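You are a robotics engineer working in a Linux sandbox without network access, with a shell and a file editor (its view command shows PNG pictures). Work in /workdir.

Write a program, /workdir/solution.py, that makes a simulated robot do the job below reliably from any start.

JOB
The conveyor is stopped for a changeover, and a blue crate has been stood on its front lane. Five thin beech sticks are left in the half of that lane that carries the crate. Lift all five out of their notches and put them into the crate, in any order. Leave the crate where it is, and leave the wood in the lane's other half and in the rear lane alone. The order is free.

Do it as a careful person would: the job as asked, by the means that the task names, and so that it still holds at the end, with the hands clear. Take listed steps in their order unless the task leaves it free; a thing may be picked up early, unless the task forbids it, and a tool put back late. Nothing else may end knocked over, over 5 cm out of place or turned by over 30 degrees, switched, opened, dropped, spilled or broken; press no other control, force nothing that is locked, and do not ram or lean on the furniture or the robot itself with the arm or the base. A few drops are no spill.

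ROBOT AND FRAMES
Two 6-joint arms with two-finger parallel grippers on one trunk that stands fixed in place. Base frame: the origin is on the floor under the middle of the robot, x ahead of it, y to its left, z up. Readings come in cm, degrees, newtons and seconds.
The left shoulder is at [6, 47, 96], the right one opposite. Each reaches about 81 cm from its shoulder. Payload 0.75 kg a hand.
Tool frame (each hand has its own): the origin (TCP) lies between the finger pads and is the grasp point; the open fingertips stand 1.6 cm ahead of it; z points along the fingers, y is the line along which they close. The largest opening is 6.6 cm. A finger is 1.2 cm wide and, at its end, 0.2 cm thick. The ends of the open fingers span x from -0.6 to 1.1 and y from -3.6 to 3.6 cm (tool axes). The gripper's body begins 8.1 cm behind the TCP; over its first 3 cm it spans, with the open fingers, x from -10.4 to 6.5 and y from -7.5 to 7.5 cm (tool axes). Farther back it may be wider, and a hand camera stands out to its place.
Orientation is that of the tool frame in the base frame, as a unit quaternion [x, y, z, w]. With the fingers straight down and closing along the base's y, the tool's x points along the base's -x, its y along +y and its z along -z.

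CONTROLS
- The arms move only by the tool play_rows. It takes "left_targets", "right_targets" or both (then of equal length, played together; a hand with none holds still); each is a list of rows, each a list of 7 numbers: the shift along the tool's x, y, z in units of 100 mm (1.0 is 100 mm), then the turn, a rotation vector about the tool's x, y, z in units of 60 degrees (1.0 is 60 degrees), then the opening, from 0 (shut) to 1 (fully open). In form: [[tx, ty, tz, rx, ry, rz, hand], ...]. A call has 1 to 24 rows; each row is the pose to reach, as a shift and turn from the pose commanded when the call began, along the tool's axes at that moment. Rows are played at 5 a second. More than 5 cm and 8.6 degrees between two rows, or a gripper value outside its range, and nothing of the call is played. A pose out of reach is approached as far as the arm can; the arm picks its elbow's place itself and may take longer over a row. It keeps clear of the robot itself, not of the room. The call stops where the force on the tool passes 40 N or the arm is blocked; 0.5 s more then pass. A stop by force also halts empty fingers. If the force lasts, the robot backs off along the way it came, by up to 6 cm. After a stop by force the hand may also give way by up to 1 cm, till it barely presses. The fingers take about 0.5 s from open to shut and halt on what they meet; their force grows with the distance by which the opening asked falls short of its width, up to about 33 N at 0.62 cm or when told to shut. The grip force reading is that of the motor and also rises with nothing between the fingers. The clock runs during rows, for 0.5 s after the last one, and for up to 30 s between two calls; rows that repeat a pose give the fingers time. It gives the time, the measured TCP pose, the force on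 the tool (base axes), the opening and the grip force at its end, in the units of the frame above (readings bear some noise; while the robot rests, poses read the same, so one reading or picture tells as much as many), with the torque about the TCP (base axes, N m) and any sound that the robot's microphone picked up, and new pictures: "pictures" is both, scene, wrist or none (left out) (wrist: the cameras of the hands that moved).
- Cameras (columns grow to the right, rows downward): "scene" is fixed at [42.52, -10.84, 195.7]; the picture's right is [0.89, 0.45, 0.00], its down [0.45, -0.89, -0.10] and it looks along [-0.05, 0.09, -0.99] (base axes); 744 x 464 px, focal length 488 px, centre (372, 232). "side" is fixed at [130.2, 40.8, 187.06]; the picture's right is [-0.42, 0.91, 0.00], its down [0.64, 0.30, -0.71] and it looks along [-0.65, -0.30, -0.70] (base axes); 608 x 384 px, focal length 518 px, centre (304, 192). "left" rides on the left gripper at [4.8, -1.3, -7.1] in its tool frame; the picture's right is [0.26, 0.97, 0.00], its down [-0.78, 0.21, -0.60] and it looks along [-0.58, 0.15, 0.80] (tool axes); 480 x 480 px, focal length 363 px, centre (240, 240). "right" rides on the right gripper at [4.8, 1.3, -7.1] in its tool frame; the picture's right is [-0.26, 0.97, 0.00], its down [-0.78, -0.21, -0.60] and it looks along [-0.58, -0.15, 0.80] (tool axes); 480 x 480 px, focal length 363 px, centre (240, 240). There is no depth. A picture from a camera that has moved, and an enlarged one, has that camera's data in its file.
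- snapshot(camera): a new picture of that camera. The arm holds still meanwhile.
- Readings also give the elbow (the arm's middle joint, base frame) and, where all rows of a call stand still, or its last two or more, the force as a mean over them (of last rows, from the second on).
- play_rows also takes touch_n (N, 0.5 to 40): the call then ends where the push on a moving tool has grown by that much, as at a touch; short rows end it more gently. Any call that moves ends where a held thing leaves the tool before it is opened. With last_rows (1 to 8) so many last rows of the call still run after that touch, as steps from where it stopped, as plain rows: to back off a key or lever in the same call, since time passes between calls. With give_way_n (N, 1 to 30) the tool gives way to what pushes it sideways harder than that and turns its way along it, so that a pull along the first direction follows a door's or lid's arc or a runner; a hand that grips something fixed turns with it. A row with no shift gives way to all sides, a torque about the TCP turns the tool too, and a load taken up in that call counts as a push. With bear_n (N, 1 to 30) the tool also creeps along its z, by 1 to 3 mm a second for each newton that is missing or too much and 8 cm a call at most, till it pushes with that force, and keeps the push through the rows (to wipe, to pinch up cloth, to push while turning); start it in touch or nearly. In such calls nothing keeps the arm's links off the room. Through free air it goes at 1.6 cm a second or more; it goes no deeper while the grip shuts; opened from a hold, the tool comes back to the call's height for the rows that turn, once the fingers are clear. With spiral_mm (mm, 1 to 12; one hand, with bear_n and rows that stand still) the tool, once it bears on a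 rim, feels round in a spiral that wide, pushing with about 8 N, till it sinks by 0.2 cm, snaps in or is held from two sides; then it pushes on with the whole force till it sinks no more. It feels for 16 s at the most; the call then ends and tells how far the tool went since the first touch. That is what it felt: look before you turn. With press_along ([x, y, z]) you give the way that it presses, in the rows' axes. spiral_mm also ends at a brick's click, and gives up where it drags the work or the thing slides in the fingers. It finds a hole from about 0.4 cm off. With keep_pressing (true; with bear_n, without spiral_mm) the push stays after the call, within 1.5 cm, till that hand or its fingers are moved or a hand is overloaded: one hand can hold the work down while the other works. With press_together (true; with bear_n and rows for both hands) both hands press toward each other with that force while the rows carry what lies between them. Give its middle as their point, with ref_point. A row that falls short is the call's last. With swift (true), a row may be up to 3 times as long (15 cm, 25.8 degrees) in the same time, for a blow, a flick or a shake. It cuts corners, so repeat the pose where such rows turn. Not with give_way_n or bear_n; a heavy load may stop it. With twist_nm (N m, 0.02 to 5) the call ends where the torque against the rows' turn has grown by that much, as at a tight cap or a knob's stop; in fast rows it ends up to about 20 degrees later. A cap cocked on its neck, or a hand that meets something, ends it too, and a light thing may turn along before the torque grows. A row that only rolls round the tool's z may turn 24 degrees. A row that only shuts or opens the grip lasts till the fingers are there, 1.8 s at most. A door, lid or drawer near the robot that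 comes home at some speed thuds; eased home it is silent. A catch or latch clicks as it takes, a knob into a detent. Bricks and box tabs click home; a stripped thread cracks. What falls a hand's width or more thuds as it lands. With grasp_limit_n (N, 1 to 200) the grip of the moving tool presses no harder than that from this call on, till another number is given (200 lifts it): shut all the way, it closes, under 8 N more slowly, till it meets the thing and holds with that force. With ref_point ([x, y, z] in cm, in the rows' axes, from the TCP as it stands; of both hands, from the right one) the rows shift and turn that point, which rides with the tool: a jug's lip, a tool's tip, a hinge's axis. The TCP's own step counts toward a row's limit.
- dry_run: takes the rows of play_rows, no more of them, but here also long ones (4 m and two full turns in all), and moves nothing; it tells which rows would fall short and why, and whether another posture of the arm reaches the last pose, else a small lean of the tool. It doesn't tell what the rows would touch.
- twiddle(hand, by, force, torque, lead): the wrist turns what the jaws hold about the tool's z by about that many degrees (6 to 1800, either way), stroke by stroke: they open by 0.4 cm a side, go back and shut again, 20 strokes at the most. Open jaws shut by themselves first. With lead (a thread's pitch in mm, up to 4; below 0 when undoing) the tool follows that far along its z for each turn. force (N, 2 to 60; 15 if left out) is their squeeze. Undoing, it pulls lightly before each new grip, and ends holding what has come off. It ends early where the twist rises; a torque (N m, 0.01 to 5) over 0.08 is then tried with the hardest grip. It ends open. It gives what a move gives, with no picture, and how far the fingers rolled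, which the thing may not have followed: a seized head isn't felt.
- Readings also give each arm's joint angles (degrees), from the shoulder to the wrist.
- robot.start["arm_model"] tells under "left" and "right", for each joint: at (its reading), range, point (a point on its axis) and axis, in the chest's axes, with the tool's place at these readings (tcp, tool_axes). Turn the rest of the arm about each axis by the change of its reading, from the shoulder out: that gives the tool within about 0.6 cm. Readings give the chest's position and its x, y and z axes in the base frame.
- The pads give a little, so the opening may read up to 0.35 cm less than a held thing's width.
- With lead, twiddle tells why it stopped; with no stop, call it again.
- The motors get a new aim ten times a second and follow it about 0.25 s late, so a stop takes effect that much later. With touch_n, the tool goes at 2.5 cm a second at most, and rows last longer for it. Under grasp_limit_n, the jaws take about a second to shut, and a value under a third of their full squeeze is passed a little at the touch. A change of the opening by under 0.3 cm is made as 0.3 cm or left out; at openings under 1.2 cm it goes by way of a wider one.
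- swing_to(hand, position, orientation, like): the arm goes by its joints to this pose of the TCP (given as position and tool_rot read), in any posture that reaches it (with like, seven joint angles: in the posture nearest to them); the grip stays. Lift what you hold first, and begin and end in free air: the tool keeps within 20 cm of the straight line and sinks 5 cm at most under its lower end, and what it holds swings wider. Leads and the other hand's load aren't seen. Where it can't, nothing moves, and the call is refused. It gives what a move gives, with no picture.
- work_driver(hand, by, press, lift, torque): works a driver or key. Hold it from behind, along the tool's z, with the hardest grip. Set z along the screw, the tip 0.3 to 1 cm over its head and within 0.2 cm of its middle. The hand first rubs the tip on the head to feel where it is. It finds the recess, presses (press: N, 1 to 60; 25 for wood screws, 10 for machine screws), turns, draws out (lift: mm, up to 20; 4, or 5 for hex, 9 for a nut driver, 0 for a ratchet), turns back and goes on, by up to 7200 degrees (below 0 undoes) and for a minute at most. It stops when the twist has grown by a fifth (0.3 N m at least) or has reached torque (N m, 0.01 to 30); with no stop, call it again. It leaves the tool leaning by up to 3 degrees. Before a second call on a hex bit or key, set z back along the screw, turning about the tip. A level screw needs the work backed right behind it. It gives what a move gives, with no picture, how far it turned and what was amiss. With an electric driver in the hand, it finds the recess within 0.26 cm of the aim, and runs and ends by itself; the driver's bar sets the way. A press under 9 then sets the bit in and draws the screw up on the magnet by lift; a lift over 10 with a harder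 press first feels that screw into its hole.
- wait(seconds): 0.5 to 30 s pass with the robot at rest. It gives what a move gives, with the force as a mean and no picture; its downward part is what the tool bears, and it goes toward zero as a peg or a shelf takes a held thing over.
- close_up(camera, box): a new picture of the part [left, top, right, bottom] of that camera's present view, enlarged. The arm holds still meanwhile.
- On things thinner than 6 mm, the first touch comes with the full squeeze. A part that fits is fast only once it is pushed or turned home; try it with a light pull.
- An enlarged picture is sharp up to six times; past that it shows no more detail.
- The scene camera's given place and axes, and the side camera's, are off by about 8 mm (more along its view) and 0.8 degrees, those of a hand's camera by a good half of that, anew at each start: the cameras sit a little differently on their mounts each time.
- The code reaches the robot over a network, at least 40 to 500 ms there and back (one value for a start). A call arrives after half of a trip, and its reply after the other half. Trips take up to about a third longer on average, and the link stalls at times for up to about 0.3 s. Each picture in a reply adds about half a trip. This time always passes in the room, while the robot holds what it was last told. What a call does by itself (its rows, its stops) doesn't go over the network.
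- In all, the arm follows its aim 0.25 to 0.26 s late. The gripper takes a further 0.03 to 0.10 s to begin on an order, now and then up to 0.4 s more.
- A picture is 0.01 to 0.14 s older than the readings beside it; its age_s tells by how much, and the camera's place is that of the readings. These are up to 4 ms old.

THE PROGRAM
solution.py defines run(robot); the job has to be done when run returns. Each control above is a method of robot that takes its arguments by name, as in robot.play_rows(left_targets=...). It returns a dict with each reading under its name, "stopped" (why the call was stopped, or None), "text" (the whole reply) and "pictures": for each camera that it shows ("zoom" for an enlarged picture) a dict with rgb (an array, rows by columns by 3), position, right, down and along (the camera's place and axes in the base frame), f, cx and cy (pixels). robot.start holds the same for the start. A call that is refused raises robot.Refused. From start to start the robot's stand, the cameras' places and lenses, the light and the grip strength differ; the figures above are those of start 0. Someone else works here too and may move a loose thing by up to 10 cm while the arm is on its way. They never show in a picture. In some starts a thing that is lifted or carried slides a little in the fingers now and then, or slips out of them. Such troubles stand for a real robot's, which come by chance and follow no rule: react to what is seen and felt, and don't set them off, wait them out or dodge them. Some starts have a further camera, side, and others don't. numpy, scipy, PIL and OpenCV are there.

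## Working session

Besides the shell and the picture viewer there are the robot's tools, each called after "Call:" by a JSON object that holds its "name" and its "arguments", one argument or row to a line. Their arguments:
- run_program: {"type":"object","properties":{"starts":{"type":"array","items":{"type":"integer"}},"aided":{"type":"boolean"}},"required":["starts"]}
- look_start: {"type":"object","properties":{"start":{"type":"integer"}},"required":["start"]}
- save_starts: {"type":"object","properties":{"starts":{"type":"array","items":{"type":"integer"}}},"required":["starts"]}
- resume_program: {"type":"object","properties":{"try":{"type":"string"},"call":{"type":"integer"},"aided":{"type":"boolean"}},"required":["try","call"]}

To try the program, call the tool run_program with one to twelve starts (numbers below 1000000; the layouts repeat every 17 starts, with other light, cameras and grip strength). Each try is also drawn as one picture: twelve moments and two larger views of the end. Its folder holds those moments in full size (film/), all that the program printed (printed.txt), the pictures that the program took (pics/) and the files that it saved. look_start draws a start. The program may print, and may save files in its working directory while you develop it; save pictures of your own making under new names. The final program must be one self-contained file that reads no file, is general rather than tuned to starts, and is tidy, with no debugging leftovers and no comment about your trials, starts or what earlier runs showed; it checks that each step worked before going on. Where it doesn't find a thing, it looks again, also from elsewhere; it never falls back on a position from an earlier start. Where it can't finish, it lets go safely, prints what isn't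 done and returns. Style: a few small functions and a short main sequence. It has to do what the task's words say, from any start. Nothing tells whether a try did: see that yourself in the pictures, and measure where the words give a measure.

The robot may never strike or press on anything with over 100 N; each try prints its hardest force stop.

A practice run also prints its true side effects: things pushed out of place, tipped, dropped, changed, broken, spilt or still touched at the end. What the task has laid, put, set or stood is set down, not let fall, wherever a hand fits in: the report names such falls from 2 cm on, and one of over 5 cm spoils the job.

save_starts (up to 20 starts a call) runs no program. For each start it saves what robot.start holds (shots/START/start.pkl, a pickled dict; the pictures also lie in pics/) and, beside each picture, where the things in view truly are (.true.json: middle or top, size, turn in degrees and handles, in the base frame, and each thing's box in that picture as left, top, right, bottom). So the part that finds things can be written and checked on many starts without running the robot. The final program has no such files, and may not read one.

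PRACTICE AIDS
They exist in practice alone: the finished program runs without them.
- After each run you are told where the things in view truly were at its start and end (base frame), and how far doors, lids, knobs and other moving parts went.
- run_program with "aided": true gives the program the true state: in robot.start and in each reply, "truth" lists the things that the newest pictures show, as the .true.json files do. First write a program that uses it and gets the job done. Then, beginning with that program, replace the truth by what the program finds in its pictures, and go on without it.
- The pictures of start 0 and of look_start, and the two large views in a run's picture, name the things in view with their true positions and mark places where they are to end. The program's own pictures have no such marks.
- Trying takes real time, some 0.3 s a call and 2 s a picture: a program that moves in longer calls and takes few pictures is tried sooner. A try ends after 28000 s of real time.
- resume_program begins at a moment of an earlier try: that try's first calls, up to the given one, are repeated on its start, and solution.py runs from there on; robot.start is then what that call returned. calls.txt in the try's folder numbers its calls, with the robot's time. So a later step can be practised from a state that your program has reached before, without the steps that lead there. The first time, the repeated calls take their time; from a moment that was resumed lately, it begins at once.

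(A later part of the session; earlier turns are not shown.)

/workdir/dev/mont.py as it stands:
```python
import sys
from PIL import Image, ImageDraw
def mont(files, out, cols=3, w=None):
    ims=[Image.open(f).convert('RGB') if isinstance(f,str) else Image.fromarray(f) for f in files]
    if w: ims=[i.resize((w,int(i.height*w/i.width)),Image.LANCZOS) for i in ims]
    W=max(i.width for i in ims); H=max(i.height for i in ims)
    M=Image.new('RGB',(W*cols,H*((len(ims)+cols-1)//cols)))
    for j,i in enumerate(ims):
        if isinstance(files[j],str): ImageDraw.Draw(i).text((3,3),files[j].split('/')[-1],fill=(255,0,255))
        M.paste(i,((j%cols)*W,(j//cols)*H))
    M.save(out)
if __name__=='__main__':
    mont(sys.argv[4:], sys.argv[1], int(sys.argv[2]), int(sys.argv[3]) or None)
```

```bash
cd /workdir; for d in runs/00[5-8]*; do echo == $d; grep -E "grasproll|grip 0 |lift|land|MOVED|stopped|\['" $d/printed.txt | awk '{ if ($2=="lift") {for(i=1;i<=NF;i++) if($i=="w") printf "lift w %s | ", $(i+1)} else if ($1=="grasproll") printf "\n%s | ",$0; else if ($2=="grip") printf "grip %s | ",$4; else printf "%s", substr($0,1,230) }'; echo; done
```

```text
== runs/005_start1

grasproll -10 | grip 2.43 | lift w 1.86 | left land [44.   1.5 75. ] err [ 0.18 -0.17  3.89] [-0.3 -0.2 -0.7] F [-2.3, 3.3, -1.0] w 1.84 stopped in row 13 (left hand): the force on the tool changed by as much as was asked; the  55.0 t 24.2 []
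grasproll -20 | grip 1.86 | lift w 1.84 | left land [44. -1. 75.] err [-0.16  0.92  7.23] [-0.3  0.4  0.8] F [0.5, -0.4, -1.7] w 1.84 stopped in row 2 (left hand): the force on the tool changed by as much as was asked; the c 47.3 t 47.7 []
grasproll -10 | grip 1.0 | lift w 1.0 | left home [ 22.  38. 108.] err [-0.21  0.03 -5.63] [-0.8 -0.3  0.3] F [7.3, -5.4, 3.5] w 6.59  127.8 t 67.2 ['heard: thud']
grasproll 0 | grip 2.75 | lift w 2.78 | left land [44.  -3.5 75. ] err [ 0.11 -0.01  3.96] [-0.9 -0.5  0.1] F [-1.5, 2.8, -1.2] w 2.75 stopped in row 2 (left hand): the force on the tool changed by as much as was asked; the c 40.6 t 85.9 []left out [ 44.   -3.5 100.5] err [ -0.22   0.39 -17.89] [1.3 1.1 0. ] F [-15.1, 22.6, -1.9] w 3.21 stopped in row 3 (left hand): the held thing left the tool; the commanded pose is now the  35.2 t 88.8 []
grasproll -10 | grip 1.76 | lift w 1.76 | right land [41.6 -2.7 75. ] err [0.24 0.48 4.71] [ 1.1  0.2 -0.4] F [-2.8, -5.1, 0.4] w 1.76 stopped in row 11 (right hand): the force on the tool changed by as much as was asked; the 62.3 t 111.4 []
grasproll -20 | grip 1.84 | lift w 1.84 | right land [41.6 -0.2 75. ] err [0.09 0.12 2.37] [ 0.4 -0.1  0.1] F [-3.3, -5.2, -2.6] w 1.84 stopped in row 16 (right hand): the force on the tool changed by as much as was asked; the 54.1 t 138.1 []
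== runs/005_start11

grasproll -10 | grip 1.82 | lift w 1.82 | left land [49.   1.5 75. ] err [0.44 1.36 9.99] [-1.2 -1.  -0.2] F [-12.6, 13.6, -2.7] w 1.82 stopped in row 4 (left hand): the force on the tool changed by as much as was asked; the c 49.7 t 21.9 []
grasproll -20 | grip 1.15 | lift w 1.12 | left land [49.1 -1.1 75. ] err [0.39 0.38 3.64] [-0.7 -0.7  0.4] F [-17.0, 19.3, -2.2] w 1.12 stopped in row 5 (left hand): the force on the tool changed by as much as was asked; the c 42.4 t 46.4 []
grasproll -10 | grip 2.08 | lift w 1.12 | left home [ 22.  38. 108.] err [ 0.07 -0.11 -7.7 ] [-1.9 -1.6  0.2] F [7.8, -5.6, 3.8] w 6.59  131.8 t 67.3 ['heard: thud']
grasproll 0 | left hover [50.8 12.8 80.7] err [-3.89  0.19 10.44] [-1.1 -1.3 -1.5] F [-0.1, -0.1, -3.7] w 6.59 stopped in row 2 (left hand): the force on the tool passed its limit at 40 N (the readings 77.5 t 71.3 ['stops so far: 1, the hardestleft down [52.4 12.8 74.9] err [-4.17  0.18 13.74] [-1.4 -1.8 -2.3] F [10.7, -7.7, -4.6] w 6.59 stopped in row 5 (left hand): the force on the tool passed its limit at 44 N (the readings 77.2 t 73.0 ['stops so far: 2, the hardest grip 0.0 | lift w 0.0 | left up [47.4 12.8 99.9] err [-0.88 -0.19  0.56] [ 0.9  0.6 -1. ] F [-0.3, 1.2, -9.5] w 0.0  60.6 t 79.0 ['stops so far: 2, the hardest at 44 N']left home [ 22.  38. 108.] err [-0.14  0.26  2.21] [-0.9 -1.4 -1.5] F [7.5, -5.6, 7.6] w 6.59  112.5 t 81.5 ['stops so far: 2, the hardest at 44 N']
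grasproll 0 | left over [47.4 12.8 96.9] err [-1.17  0.03  2.87] [-0.8 -0.8 -1.3] F [-14.3, 14.8, -6.9] w 6.59  66.4 t 84.3 ['stops so far: 2, the hardest at 44 N']left hover [50.8 12.8 80.7] err [-0.32 -0.53  3.62] [-1.  -1.3 -0.8] F [-3.6, 6.3, 7.7] w 6.56  71.4 t 86.3 ['stops so far: 2, the hardest at 44 N']left down [52.4 12.8 74.9] err [-1.27 -1.38  9.04] [-2.8 -2.7 -1.3] F [15.6, -14.6, 1.7] w 6.59 stopped in row 4 (left hand): the force on the tool passed its limit at 40 N (the readings 70.8 t 87.8 ['stops so far: 3, the hardest grip 0.0 | lift w 0.99 | left up [47.4 12.8 99.9] err [-0.15  0.27 -1.68] [1.1 1.4 0.1] F [-0.6, 2.7, -9.5] w 0.0  62.6 t 92.8 ['stops so far: 4, the hardest at 44 N']left home [ 22.  38. 108.] err [0.02 0.13 0.29] [-0.6 -0.9  0.1] F [7.5, -5.6, 6.6] w 6.59  116.2 t 95.3 ['stops so far: 4, the hardest at 44 N']
grasproll 0 | left over [47.4 12.8 96.9] err [-0.28  0.26  0.52] [-0.3 -0.1  0.2] F [-15.7, 15.2, -6.7] w 6.59  67.1 t 98.1 ['stops so far: 4, the hardest at 44 N']left hover [50.8 12.8 80.7] err [ 0.19 -0.83  3.29] [-2.  -2.  -0.7] F [-13.4, 10.0, 20.7] w 6.59  70.8 t 100.1 ['stops so far: 4, the hardest at 44 N']left down [52.4 12.8 74.9] err [-0.64 -1.38  9.  ] [-3.5 -3.4 -0.5] F [17.6, -14.1, 1.5] w 6.59 stopped in row 3 (left hand): the force on the tool passed its limit at 40 N (the readings 70.1 t 101.4 ['stops so far: 5, the hardestgrip 0.0 | lift w 0.0 | left up [47.4 12.8 99.9] err [ 0.19 -0.03 -1.61] [1.2 1.2 0.2] F [-1.3, 1.8, -9.0] w 0.0  60.7 t 106.7 ['stops so far: 6, the hardest at 44 N']left home [ 22.  38. 108.] err [ 0.35 -0.29  0.32] [-0.3 -0.7 -0.1] F [7.5, -5.8, 7.0] w 6.56  115.4 t 109.2 ['stops so far: 6, the hardest at 44 N']
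grasproll 0 | left over [47.4 12.8 96.9] err [-0.21  0.08  0.76] [ 0.  -0.1  0. ] F [-15.0, 15.6, -6.4] w 6.56  65.9 t 112.0 ['stops so far: 6, the hardest at 44 N']left hover [50.8 12.8 80.7] err [ 0.18 -0.86  3.31] [-1.6 -1.9 -0.9] F [-15.5, 12.7, 20.2] w 6.56  70.4 t 114.0 ['stops so far: 6, the hardest at 44 N']left down [52.4 12.8 74.9] err [-0.6  -1.41  9.07] [-2.9 -3.2 -0.7] F [16.8, -13.1, 0.7] w 6.56 stopped in row 3 (left hand): the force on the tool passed its limit at 40 N (the readings 69.3 t 115.3 ['stops so far: 7, the hardestgrip 0.0 | lift w 0.0 | left up [47.4 12.8 99.9] err [-0.19  0.22 -1.61] [1.5 1.2 0.2] F [-1.2, 1.4, -7.7] w 0.0  62.4 t 120.3 ['stops so far: 8, the hardest at 44 N']left home [ 22.  38. 108.] err [-0.05 -0.11  0.13] [-0.2 -0.7  0.2] F [8.1, -6.6, 6.9] w 6.59  116.2 t 122.9 ['stops so far: 8, the hardest at 44 N']
grasproll 0 | left over [47.4 12.8 96.9] err [-0.47  0.38  0.41] [-0.2 -0.1  0.3] F [-15.9, 15.2, -5.8] w 6.59  67.9 t 125.7 ['stops so far: 8, the hardest at 44 N']left hover [50.8 12.8 80.7] err [ 0.01 -0.74  3.3 ] [-1.7 -1.9 -1. ] F [-23.3, 20.0, 20.9] w 6.59  71.3 t 127.7 ['stops so far: 8, the hardest at 44 N']left down [52.4 12.8 74.9] err [-0.72 -1.32  9.01] [-3.4 -3.3 -0.6] F [15.4, -12.0, 0.9] w 6.59 stopped in row 3 (left hand): the force on the tool passed its limit at 40 N (the readings 70.3 t 129.0 ['stops so far: 9, the hardestgrip 0.0 | lift w 0.0 | left up [47.4 12.8 99.9] err [-0.01  0.06 -1.45] [1.2 1.2 0.3] F [-1.9, 3.5, -8.5] w 0.0  61.2 t 134.5 ['stops so far: 10, the hardest at 44 N']left home [ 22.  38. 108.] err [ 0.23 -0.23  0.44] [-0.5 -0.9 -0.1] F [7.7, -7.1, 6.7] w 6.59  115.4 t 137.0 ['stops so far: 10, the hardest at 44 N']
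grasproll 0 | left over [47.4 12.8 96.9] err [-0.08  0.25  0.69] [-0.2  0.1  0.1] F [-14.8, 15.3, -5.3] w 6.59  66.0 t 139.8 ['stops so far: 10, the hardest at 44 N']left hover [50.8 12.8 80.7] err [ 0.16 -0.95  3.29] [-1.7 -1.8 -0.9] F [-21.9, 17.2, 19.8] w 6.59  70.2 t 141.8 ['stops so far: 10, the hardest at 44 N']left down [52.4 12.8 74.9] err [-0.56 -1.44  9.07] [-2.8 -3.  -1.3] F [9.6, -7.5, 1.1] w 6.53 stopped in row 3 (left hand): the force on the tool passed its limit at 42 N (the readings 68.8 t 143.0 ['stops so far: 11, the hardest grip 0.0 | lift w 0.0 | left up [47.4 12.8 99.9] err [ 0.17 -0.22 -1.72] [ 1.4  1.1 -0.2] F [-1.5, 2.4, -8.5] w 0.0  60.6 t 148.7 ['stops so far: 12, the hardest at 44 N']left home [ 22.  38. 108.] err [ 0.36 -0.21  0.27] [-0.5 -0.8  0. ] F [7.8, -6.6, 6.4] w 6.59  115.6 t 151.3 ['stops so far: 12, the hardest at 44 N']
== runs/005_start2

grasproll -10 | grip 1.84 | lift w 1.84 | left land [44.   6.5 75. ] err [ 0.32 -0.25  1.86] [-0.6 -0.4 -0.1] F [-1.1, 1.6, -0.6] w 1.82 stopped in row 17 (left hand): the force on the tool changed by as much as was asked; the  71.9 t 22.6 []
grasproll -20 | grip 1.84 | lift w 1.84 | left land [44.  4. 75.] err [ 0.01 -0.2   2.87] [-0.6 -0.1  0.4] F [-3.2, 3.5, -2.3] w 1.84 stopped in row 15 (left hand): the force on the tool changed by as much as was asked; the  64.6 t 46.6 []
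grasproll -10 | grip 1.84 | lift w 1.84 | left land [44.   1.5 75. ] err [ 0.49 -0.44  3.22] [-1.4 -1.1  0.2] F [1.3, -0.7, -1.5] w 1.84 stopped in row 16 (left hand): the force on the tool changed by as much as was asked; the  55.3 t 70.8 []
grasproll -20 | grip 1.89 | lift w 1.84 | right land [44.  -3.5 75. ] err [0.43 0.16 1.79] [ 0.4 -0.1 -0.5] F [1.9, 2.7, -0.1] w 1.84 stopped in row 17 (right hand): the force on the tool changed by as much as was asked; the 61.7 t 95.9 []
grasproll -10 | grip 3.25 | lift w 1.84 | right land [44. -1. 75.] err [0.3  0.2  3.47] [ 0.6 -0.7 -0. ] F [-6.0, -7.1, -1.2] w 1.84 stopped in row 15 (right hand): the force on the tool changed by as much as was asked; the 53.0 t 120.3 []
== runs/005_start3

grasproll -10 | grip 1.85 | lift w 1.82 | left land [39.   6.5 75. ] err [ 0.34 -0.28  1.93] [-0.8 -0.5 -0.2] F [-0.4, 1.3, -0.3] w 1.82 stopped in row 17 (left hand): the force on the tool changed by as much as was asked; the  82.5 t 24.1 []
grasproll -20 | grip 1.85 | lift w 1.82 | left in [39.   3.9 83.5] err [ 1.15 -0.53  9.34] [-4.  -4.4 -0.3] F [-4.7, 7.9, -0.6] w 1.82 stopped in row 5 (left hand): the force on the tool passed its limit at 44 N (the readings 69.9 t 45.8 ['stops so far: 1, the hardest at left land [39.   3.9 75. ] err [ 1.12 -0.7  17.79] [-4.5 -4.4 -0.4] F [-8.9, 14.8, -5.8] w 1.82 stopped in row 2 (left hand): the force on the tool changed by as much as was asked; the c 70.0 t 47.2 ['stops so far: 1, the hardest left out [ 39.    3.9 100.5] err [0.18 0.28 0.58] [ 0.2 -0.2  0.5] F [-14.2, 20.5, -7.8] w 3.34  52.5 t 49.7 ['stops so far: 1, the hardest at 44 N']left home [ 22.  38. 108.] err [ 0.23 -0.16  0.28] [-0.3 -0.2 -0.1] F [7.9, -6.0, 5.8] w 6.6  115.4 t 52.3 ['stops so far: 1, the hardest at 44 N']
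grasproll -10 | left over [42.9 25.2 94.9] err [-0.4   0.49  0.5 ] [ 0.2  0.5 -0.1] F [-12.0, 6.3, -1.5] w 6.6  106.8 t 54.6 ['stops so far: 1, the hardest at 44 N']left hover [46.3 26.2 78.6] err [-0.44 -0.07  0.86] [-0.   0.4 -0.2] F [-9.9, 4.2, 4.3] w 6.6  110.8 t 56.6 ['stops so far: 1, the hardest at 44 N']left down [47.9 25.2 72.9] err [-0.33  0.16  0.74] [-0.1  0.6  0. ] F [-11.6, 5.8, 5.9] w 6.6  105.9 t 58.2 ['stops so far: 1, the hardest at 44 N']grip 1.85 | lift w 1.85 | left up [42.9 25.2 97.9] err [-0.04  0.4  -1.02] [0.8 1.9 0.5] F [1.2, 1.2, -9.9] w 1.85  102.8 t 63.4 ['stops so far: 1, the hardest at 44 N']left carry [38.  -8.2 97.5] err [ 0.46  1.83 -0.07] [0.9 0.4 0.5] F [-3.3, 7.5, -0.8] w 1.82  13.2 t 66.8 ['stops so far: 1, the hardest at 44 N']left in [38.  -8.2 83.5] err [0.55 1.82 0.1 ] [0.7 0.2 0.6] F [7.6, -10.9, 1.7] w 1.82  48.9 t 68.6 ['stops so far: 1, the hardest at 44 N']left land [38.  -8.2 75. ] err [0.44 1.72 5.76] [0.3 0.1 0.7] F [0.2, -2.7, -2.4] w 1.82 stopped in row 8 (left hand): the force on the tool changed by as much as was asked; the c 51.0 t 71.0 ['stops so far: 1, the hardest at 44 Nleft out [ 38.   -8.2 100.5] err [ 0.04  0.86 -4.15] [0.3 0.  0.6] F [-4.0, 8.5, 0.3] w 3.34  14.1 t 74.3 ['stops so far: 1, the hardest at 44 N']left home [ 22.  38. 108.] err [ 0.23  0.32 -4.17] [-1.4 -0.7 -0.1] F [8.4, -5.1, 5.4] w 6.6  125.0 t 77.6 ['stops so far: 1, the hardest at 44 N']
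grasproll -20 | right over [ 43.  -35.5  94.9] err [-0.51 -0.12 -0.11] [ 0.5  1.  -0.2] F [-9.5, -6.0, -0.4] w 6.6  108.3 t 79.8 ['stops so far: 1, the hardest at 44 N']right hover [ 46.4 -33.5  78.3] err [-0.16 -0.09  0.06] [ 0.2  0.6 -0.5] F [-11.2, -9.4, 8.1] w 6.6  107.0 t 81.8 ['stops so far: 1, the hardest at 44 N']right down [ 48.  -35.5  72.9] err [0.   0.24 0.57] [0.2 0.3 0.4] F [-11.9, -6.7, 14.9] w 6.53  105.0 t 83.3 ['stops so far: 1, the hardest at 44 N']grip 1.82 | lift w 1.82 | right up [ 43.  -35.5  97.9] err [ 0.05  0.07 -1.56] [-0.4  2.2 -0. ] F [1.8, 0.2, -10.3] w 1.82  104.1 t 88.3 ['stops so far: 1, the hardest at 44 N']right carry [ 38.2 -12.4  97.5] err [ 0.06 -0.2  -0.08] [-0.6  0.4  0.1] F [-10.5, -12.8, -2.8] w 1.82  83.0 t 90.9 ['stops so far: 1, the hardest at 44 N']right in [ 38.2 -12.4  83.5] err [0.21 0.15 0.67] [ 0.1  0.1 -0.1] F [1.2, 1.9, 5.2] w 1.82  94.7 t 92.7 ['stops so far: 1, the hardest at 44 N']right land [ 38.2 -12.4  75. ] err [0.39 0.42 1.8 ] [ 0.5 -0.3  0.3] F [-1.4, -2.6, -0.9] w 1.82 stopped in row 17 (right hand): the force on the tool changed by as much as was asked; the 96.2 t 96.8 ['stops so far: 1, the hardestright out [ 38.2 -12.4 100.5] err [-0.09 -0.05 -1.62] [-1.2  1.1 -0.3] F [1.6, 1.8, -6.9] w 3.34  79.8 t 100.3 ['stops so far: 1, the hardest at 44 N']right home [ 22. -38. 108.] err [0.02 0.31 0.02] [ 0.5 -0.3 -0.2] F [8.4, 6.1, 5.9] w 6.6  116.2 t 102.5 ['stops so far: 1, the hardest at 44 N']
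grasproll -10 | right over [ 42.8 -28.8  94.9] err [-0.86 -0.3   0.42] [ 0.4  0.3 -0.1] F [-10.3, -7.3, 0.4] w 6.6  104.2 t 104.6 ['stops so far: 1, the hardest at 44 N']right hover [ 46.2 -27.8  78.6] err [-0.48 -0.4   6.64] [ 1.8 -1.9 -1.6] F [4.3, 3.7, -2.1] w 6.58 stopped in row 6 (right hand): the force on the tool passed its limit at 40 N (the reading 105.6 t 106.6 ['stops so far: 2, the harright down [ 47.8 -28.8  72.9] err [-0.69  1.11 12.25] [ 3.8 -4.5 -1.1] F [8.6, 5.1, -1.0] w 6.6 stopped in row 5 (right hand): the force on the tool passed its limit at 40 N (the reading 105.0 t 108.2 ['stops so far: 3, the hardegrip 0.0 | lift w 0.0 | right up [ 42.8 -28.8  97.9] err [-0.38 -0.15 -1.15] [-0.8  1.1 -0.5] F [1.8, 1.6, -8.9] w 0.0  100.3 t 112.9 ['stops so far: 4, the hardest at 44 N']right home [ 22. -38. 108.] err [ 0.15  0.31 -0.05] [-0.3 -0.3 -0.1] F [7.3, 6.7, 5.7] w 6.58  116.1 t 114.8 ['stops so far: 4, the hardest at 44 N']
grasproll -20 | right over [ 42.8 -28.8  94.9] err [-1.04 -0.48  0.36] [ 0.2  0.3 -0.5] F [-9.6, -8.0, 0.5] w 6.58  101.1 t 117.0 ['stops so far: 4, the hardest at 44 N']right hover [ 46.2 -26.8  78.3] err [-0.37 -0.39  8.44] [ 1.7 -2.7  1.3] F [-1.6, -2.5, 3.3] w 6.46 stopped in row 6 (right hand): the force on the tool passed its limit at 52 N (the reading 100.0 t 118.9 ['stops so far: 5, the haright down [ 47.8 -28.8  72.9] err [-1.12  1.84 13.8 ] [ 3.1 -4.3  3.1] F [-1.4, -3.5, 0.8] w 6.46 stopped in row 4 (right hand): the force on the tool passed its limit at 54 N (the reading 100.4 t 120.6 ['stops so far: 6, the hargrip 0.0 | lift w 0.0 | right up [ 42.8 -28.8  97.9] err [ 0.06 -0.17 -0.95] [-1.4  1.4 -0.2] F [1.5, -0.2, -8.4] w 0.0  95.2 t 125.3 ['stops so far: 7, the hardest at 54 N']right home [ 22. -38. 108.] err [0.42 0.23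 0.31] [-0.3 -0.2 -0.1] F [8.5, 5.5, 5.0] w 6.6  115.0 t 127.2 ['stops so far: 7, the hardest at 54 N']
grasproll -10 | right over [ 42.8 -28.8  94.9] err [-0.46 -0.56  0.58] [-0.2  0.5 -0.1] F [-9.4, -8.0, -0.9] w 6.6  103.4 t 129.3 ['stops so far: 7, the hardest at 54 N']right hover [ 46.2 -27.8  78.6] err [-0.36 -0.35  0.56] [-0.4  0.2 -0.3] F [-9.9, -6.9, 5.2] w 6.6  105.0 t 131.3 ['stops so far: 7, the hardest at 54 N']right down [ 47.8 -28.8  72.9] err [-0.32 -0.22  0.7 ] [-0.3  0.2  0.1] F [-10.5, -4.2, 7.5] w 6.6  102.5 t 132.8 ['stops so far: 7, the hardest at 54 N']grip 2.64 | lift w 1.82 | right up [ 42.8 -28.8  97.9] err [ 1.44 -0.44 -8.67] [-1.3  1.5 -0.2] F [-0.1, -0.2, -0.3] w 0.0 stopped in row 6 (right hand): the held thing left the tool; the commanded pose is now the 104.1 t 137.9 ['stops so far: 7, the harderight home [ 22. -38. 108.] err [ 0.08 -0.07 -0.57] [-0.2  0.1  0.1] F [1.5, 2.2, -7.3] w 6.55  117.3 t 140.0 ['stops so far: 7, the hardest at 54 N']
grasproll 0 | right over [ 41.3 -29.5  96.2] err [-0.58 -0.25  0.21] [ 0.3  0.2 -0.1] F [-9.9, -6.0, -0.9] w 6.55  110.3 t 142.1 ['stops so far: 7, the hardest at 54 N']right hover [ 44.7 -29.6  80. ] err [0.04 0.16 0.67] [ 0.5 -0.5  0.2] F [-1.7, -1.0, 5.3] w 6.55  114.1 t 144.1 ['stops so far: 7, the hardest at 54 N']right down [ 46.3 -29.5  74.2] err [-0.21 -0.    0.4 ] [ 0.3 -0.1  0.2] F [-9.8, -4.2, 6.4] w 6.55  111.3 t 145.7 ['stops so far: 7, the hardest at 54 N']grip 1.87 | lift w 1.82 | right up [ 41.3 -29.5  99.2] err [-0.01 -0.19 -1.25] [-0.6  1.4 -0.5] F [2.0, -0.2, -9.4] w 1.82  105.8 t 150.9 ['stops so far: 7, the hardest at 54 N']right carry [40.1 -6.3 97.5] err [-0.05 -0.34  0.28] [-0.  -0.1 -0. ] F [-11.6, -16.0, -6.3] w 1.82  66.1 t 153.5 ['stops so far: 7, the hardest at 54 N']right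 in [40.1 -6.3 83.5] err [ 0.16 -0.06  0.67] [ 0.2 -0.2 -0.3] F [2.1, 1.9, 4.0] w 1.82  78.9 t 155.2 ['stops so far: 7, the hardest at 54 N']right land [40.1 -6.3 75. ] err [0.3  0.03 1.68] [ 0.1 -0.4 -0. ] F [-2.2, -1.6, -2.8] w 1.82 stopped in row 17 (right hand): the force on the tool changed by as much as was asked; the 80.4 t 159.2 ['stops so far: 7, the hardest aright out [ 40.1  -6.3 100.5] err [-0.11 -0.02 -1.1 ] [-1.1  0.6 -0.4] F [-1.4, -1.9, -6.9] w 3.31  60.5 t 162.9 ['stops so far: 7, the hardest at 54 N']right home [ 22. -38. 108.] err [ 0.08  0.12 -0.02] [ 0.9 -0.5  0. ] F [8.4, 5.1, 4.7] w 6.6  116.5 t 165.4 ['stops so far: 7, the hardest at 54 N']
```

```bash
cd /workdir; for s in 1 3 11; do echo == $s; grep -E "TRUTH|left the tool| in \[| up \[" runs/005_start$s/printed.txt | head -17 | sed -E 's/TRUTH //; s/\.0,/,/g; s/, /,/g; s/F \[.*\] w/w/' | cut -c1-190; done
```

```text
== 1
[([54.5,20.1,72.5],0,45),([54.6,26.8,72.5],0,45),([54.5,33.5,72.5],0,45),([54.4,-33.9,72.5],0,45),([54.5,-40.6,72.5],0,45)] [47,-3.5,75.0] 0.0
left up [47.9 33.6 97.9] err [-0.27  0.26 -1.7 ] [-0.2  2.1  0.1] w 1.84  100.7 t 15.9 []
[([54.5,20.1,72.5],0,45),([54.6,26.8,72.5],0,45),([49.4,33.5,94.3],3,77),([54.4,-33.9,72.5],0,45),([54.5,-40.6,72.5],0,45)] [47,-3.5,75.0] 0.0
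left in [44.   1.5 83.5] err [ 0.06 -0.04  0.61] [-0.5  0.1 -0.1] w 1.84  53.3 t 20.9 []
[([54.5,20.1,72.5],0,45),([54.6,26.8,72.5],0,45),([45.7,1.7,76.6],2,90),([54.4,-33.9,72.5],0,45),([54.5,-40.6,72.5],0,45)] [47,-3.5,75.0] 0.0
left up [48.  26.9 97.9] err [-0.66  0.18 -2.93] [0.5 2.1 0.7] w 1.84  101.2 t 41.7 []
[([54.5,20.1,72.5],0,45),([49.3,27.5,95.7],3,69),([45.7,1.7,76.6],2,90),([54.4,-33.9,72.5],0,45),([54.5,-40.6,72.5],0,45)] [47,-3.5,75.0] 0.0
left in [44.  -1.  83.5] err [-0.08  0.78 -0.72] [-0.9  0.1  0.8] w 1.84  47.2 t 46.5 []
[([54.5,20.1,72.5],0,45),([45.7,-1.5,75.9],2,180),([45.7,1.7,76.6],2,90),([54.4,-33.9,72.5],0,45),([54.5,-40.6,72.5],0,45)] [47,-3.5,75.0] 0.0
left up [47.9 20.2 97.9] err [-0.65  0.6  -7.52] [0.4 2.1 0.4] w 1.0  94.1 t 64.9 []
[([50.7,23.7,74.5],-24,136),([45.7,-1.5,75.9],2,180),([45.7,1.7,76.6],2,90),([54.4,-33.9,72.5],0,45),([54.5,-40.6,72.5],0,45)] [47,-3.5,75.0] 0.0
left up [44.1 23.7 99.9] err [-0.52  0.54 -7.21] [0.4 1.8 0.1] w 2.78  102.0 t 79.9 []
[([45.3,23.7,97.0],-26,142),([45.7,-1.5,75.9],2,180),([45.7,1.7,76.6],2,90),([54.4,-33.9,72.5],0,45),([54.5,-40.6,72.5],0,45)] [47,-3.5,75.0] 0.0
left in [44.  -3.5 83.5] err [ 0.05  0.06 -4.53] [-0.7 -0.3  0.1] w 2.75  40.6 t 84.7 []
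left out [ 44.   -3.5 100.5] err [ -0.22   0.39 -17.89] [1.3 1.1 0. ] w 3.21 stopped in row 3 (left hand): the held thing left the tool; the commanded pose is now the  35.2 t 88.8 []
[([42.3,-1.7,76.6],-3,90),([43.6,4.6,75.9],-6,180),([44,7.5,76.6],-5,90),([54.4,-33.9,72.5],0,45),([54.5,-40.6,72.5],0,45)] [44.6,2.3,75.0] -7.0
right up [ 47.9 -40.5  97.9] err [-0.25 -0.26 -2.13] [ 0.1  2.9 -0.4] w 1.76  100.6 t 102.9 []
== 3
[([49.5,25.1,72.5],0,45),([49.6,31.8,72.5],0,45),([49.5,38.5,72.5],0,45),([49.4,-28.9,72.5],0,45),([49.6,-35.6,72.5],0,45)] [42,1.5,75.0] 0.0
left up [42.9 38.6 97.9] err [-0.15  0.11 -1.47] [-0.6  2.1  0. ] w 1.82  113.4 t 15.1 []
[([49.5,25.1,72.5],0,45),([49.6,31.8,72.5],0,45),([44.6,38.7,96.4],-2,80),([49.4,-28.9,72.5],0,45),([49.6,-35.6,72.5],0,45)] [42,1.5,75.0] 0.0
left in [39.   6.5 83.5] err [ 0.21 -0.26  0.75] [-0.5 -0.2 -0.1] w 1.82  80.4 t 20.0 []
[([49.5,25.1,72.5],0,45),([49.6,31.8,72.5],0,45),([42,7.3,76.6],-3,90),([49.4,-28.9,72.5],0,45),([49.6,-35.6,72.5],0,45)] [42,1.4,75.0] 0.0
left up [43.  31.9 97.9] err [-0.3   0.14 -1.25] [-0.3  1.9  0. ] w 1.82  113.1 t 41.0 []
[([49.5,25.1,72.5],0,45),([44.5,31,93.4],-12,71),([42,7.3,76.6],-3,90),([49.4,-28.9,72.5],0,45),([49.6,-35.6,72.5],0,45)] [42,1.4,75.0] 0.0
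left in [39.   3.9 83.5] err [ 1.15 -0.53  9.34] [-4.  -4.4 -0.3] w 1.82 stopped in row 5 (left hand): the force on the tool passed its limit at 44 N (the readings 69.9 t 45.8 ['stops so far
[([49.5,25.1,72.5],0,45),([43.5,1.6,75.9],-12,0),([41.8,-2,76.6],-9,90),([49.4,-28.9,72.5],0,45),([49.6,-35.6,72.5],0,45)] [41,-8.2,75.0] -8.0
left up [42.9 25.2 97.9] err [-0.04  0.4  -1.02] [0.8 1.9 0.5] w 1.85  102.8 t 63.4 ['stops so far: 1,the hardest at 44 N']
[([44.7,26.1,96.7],-1,86),([43.5,1.6,75.9],-12,0),([41.8,-2,76.6],-9,90),([49.4,-28.9,72.5],0,45),([49.6,-35.6,72.5],0,45)] [41,-8.2,75.0] -8.0
left in [38.  -8.2 83.5] err [0.55 1.82 0.1 ] [0.7 0.2 0.6] w 1.82  48.9 t 68.6 ['stops so far: 1,the hardest at 44 N']
[([40.9,-5.7,76.6],-8,90),([43.5,1.6,75.9],-12,0),([41.8,-2,76.6],-9,90),([49.4,-28.9,72.5],0,45),([49.6,-35.6,72.5],0,45)] [41,-8.2,75.0] -8.0
right up [ 43.  -35.5  97.9] err [ 0.05  0.07 -1.56] [-0.4  2.2 -0. ] w 1.82  104.1 t 88.3 ['stops so far: 1,the hardest at 44 N']
[([41,-5.3,76.6],-7,90),([43.5,2,75.9],-11,0),([41.9,-1.6,76.6],-9,90),([49.4,-28.9,72.5],0,45),([44.7,-35.2,96.1],0,70)] [41.2,-7.4,75.0] -6.0
right in [ 38.2 -12.4  83.5] err [0.21 0.15 0.67] [ 0.1  0.1 -0.1] w 1.82  94.7 t 92.7 ['stops so far: 1,the hardest at 44 N']
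[([41,-5.3,76.6],-7,90),([43.5,2,75.9],-11,0),([41.9,-1.6,76.6],-9,90),([49.4,-28.9,72.5],0,45),([39.9,-11.6,76.6],-5,90)] [41.2,-7.4,75.0] -6.0
== 11
[([59.5,20.1,72.5],0,45),([59.6,26.8,72.5],0,45),([59.4,33.6,72.5],0,45),([59.4,-33.8,72.5],0,45),([59.6,-40.6,72.5],0,45)] [52,-3.5,75.0] 0.0
left up [52.8 33.7 97.9] err [-0.2   0.17 -2.17] [-0.2  2.7  0.2] w 1.82  88.4 t 15.3 []
[([59.5,20.1,72.5],0,45),([59.6,26.8,72.5],0,45),([54.6,33.7,96.0],0,81),([59.4,-33.8,72.5],0,45),([59.6,-40.6,72.5],0,45)] [52,-3.5,75.0] 0.0
left in [49.   1.5 83.5] err [0.39 1.41 1.42] [-0.8 -0.5  0.1] w 1.82  48.9 t 20.4 []
[([59.5,20.1,72.5],0,45),([59.6,26.8,72.5],0,45),([51,2.9,76.6],11,90),([59.4,-33.8,72.5],0,45),([59.6,-40.6,72.5],0,45)] [52.1,-3.6,75.0] 0.0
left up [53.  26.9 97.9] err [-0.28  0.49 -6.11] [-0.5  1.4  0.4] w 1.12  92.3 t 40.0 []
[([59.5,20.1,72.5],0,45),([54.5,28.7,95.2],-1,65),([51,2.9,76.6],11,90),([59.4,-33.8,72.5],0,45),([59.6,-40.6,72.5],0,45)] [52.1,-3.6,75.0] 0.0
left in [49.1 -1.1 83.5] err [ 0.48  0.28 -3.33] [-1.  -1.1  0.4] w 1.12  42.3 t 44.8 []
[([59.5,20.1,72.5],0,45),([51,-1.3,76.6],7,90),([50.8,3.2,76.6],10,90),([59.4,-33.8,72.5],0,45),([59.6,-40.6,72.5],0,45)] [52.1,-3.6,75.0] 0.0
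left up [52.9 20.2 97.9] err [-0.02  0.07 -8.58] [-0.7  0.4  0.2] w 0.99  82.0 t 64.8 []
[([54,12.8,74.5],0,90),([51,-1.3,76.6],7,90),([50.8,3.2,76.6],10,90),([59.4,-33.8,72.5],0,45),([59.6,-40.6,72.5],0,45)] [52.1,-3.6,75.0] 0.0
left up [47.4 12.8 99.9] err [-0.88 -0.19  0.56] [ 0.9  0.6 -1. ] w 0.0  60.6 t 79.0 ['stops so far: 2,the hardest at 44 N']
[([54,12.8,74.5],0,90),([51.8,-4.5,76.6],9,90),([51.4,-0.1,76.6],12,90),([59.4,-33.8,72.5],0,45),([59.6,-40.6,72.5],0,45)] [53.1,-7.4,75.0] 1.0
left up [47.4 12.8 99.9] err [-0.15  0.27 -1.68] [1.1 1.4 0.1] w 0.0  62.6 t 92.8 ['stops so far: 4,the hardest at 44 N']
[([54,12.8,74.5],0,90),([51.8,-6.5,76.6],9,90),([51.5,-2,76.6],11,90),([59.4,-33.8,72.5],0,45),([59.6,-40.6,72.5],0,45)] [53.1,-9.6,75.0] 1.0
left up [47.4 12.8 99.9] err [ 0.19 -0.03 -1.61] [1.2 1.2 0.2] w 0.0  60.7 t 106.7 ['stops so far: 6,the hardest at 44 N']
[([54,12.8,74.5],0,90),([51.8,-6.5,76.6],9,90),([51.5,-2,76.6],11,90),([59.4,-33.8,72.5],0,45),([59.6,-40.6,72.5],0,45)] [53.1,-9.6,75.0] 1.0
```

View /workdir/runs/005_start1/film.png

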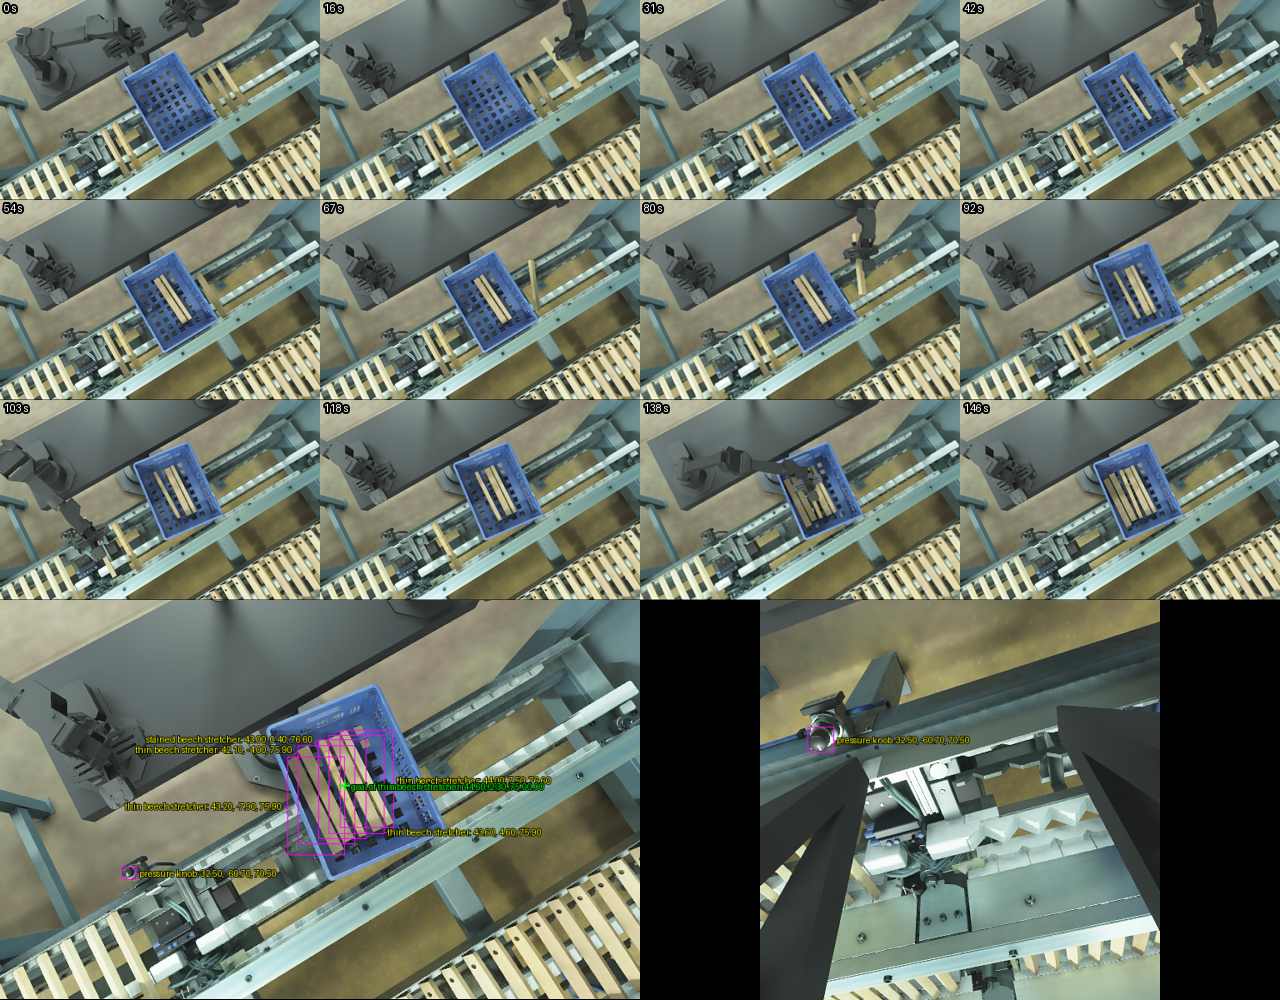

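```bash
cd /workdir; ls runs/005_start3/pics/*.png | xargs -n1 basename | tr '\n' ' ' | cut -c1-420; sed -n '12,34p' runs/005_start3/calls.txt | tr '\n' ';'; python3 dev/mont.py v/b.png 3 500 $(ls runs/005_start3/pics/*.png | sed -n '14,19p')
```

```text
000_left.png 000_right.png 000_scene.png 000_side.png 001_left.png 002_right.png 003_scene.png 004_left.png 005_left.png 012_scene.png 013_left.png 018_left.png 021_scene.png 022_left.png 023_left.png 030_scene.png 031_left.png 036_left.png 039_scene.png 040_left.png 041_left.png 048_scene.png 049_left.png 054_left.png 057_scene.png 058_right.png 059_right.png 066_scene.png 067_right.png 072_right.png 075_scene.png 0
12 20.0 s play_rows;13 24.1 s play_rows;14 25.4 s play_rows;15 27.6 s play_rows;16 30.2 s play_rows;17 30.4 s snapshot;18 32.5 s play_rows;19 34.4 s play_rows;20 36.0 s play_rows;21 37.5 s play_rows;22 38.7 s play_rows;23 41.0 s play_rows;24 41.2 s snapshot;25 44.0 s play_rows;26 45.8 s play_rows;27 47.2 s play_rows;28 48.5 s play_rows;29 49.7 s play_rows;30 52.3 s play_rows;31 52.5 s snapshot;32 54.6 s play_rows;33 56.6 s play_rows;34 58.2 s play_rows;
```

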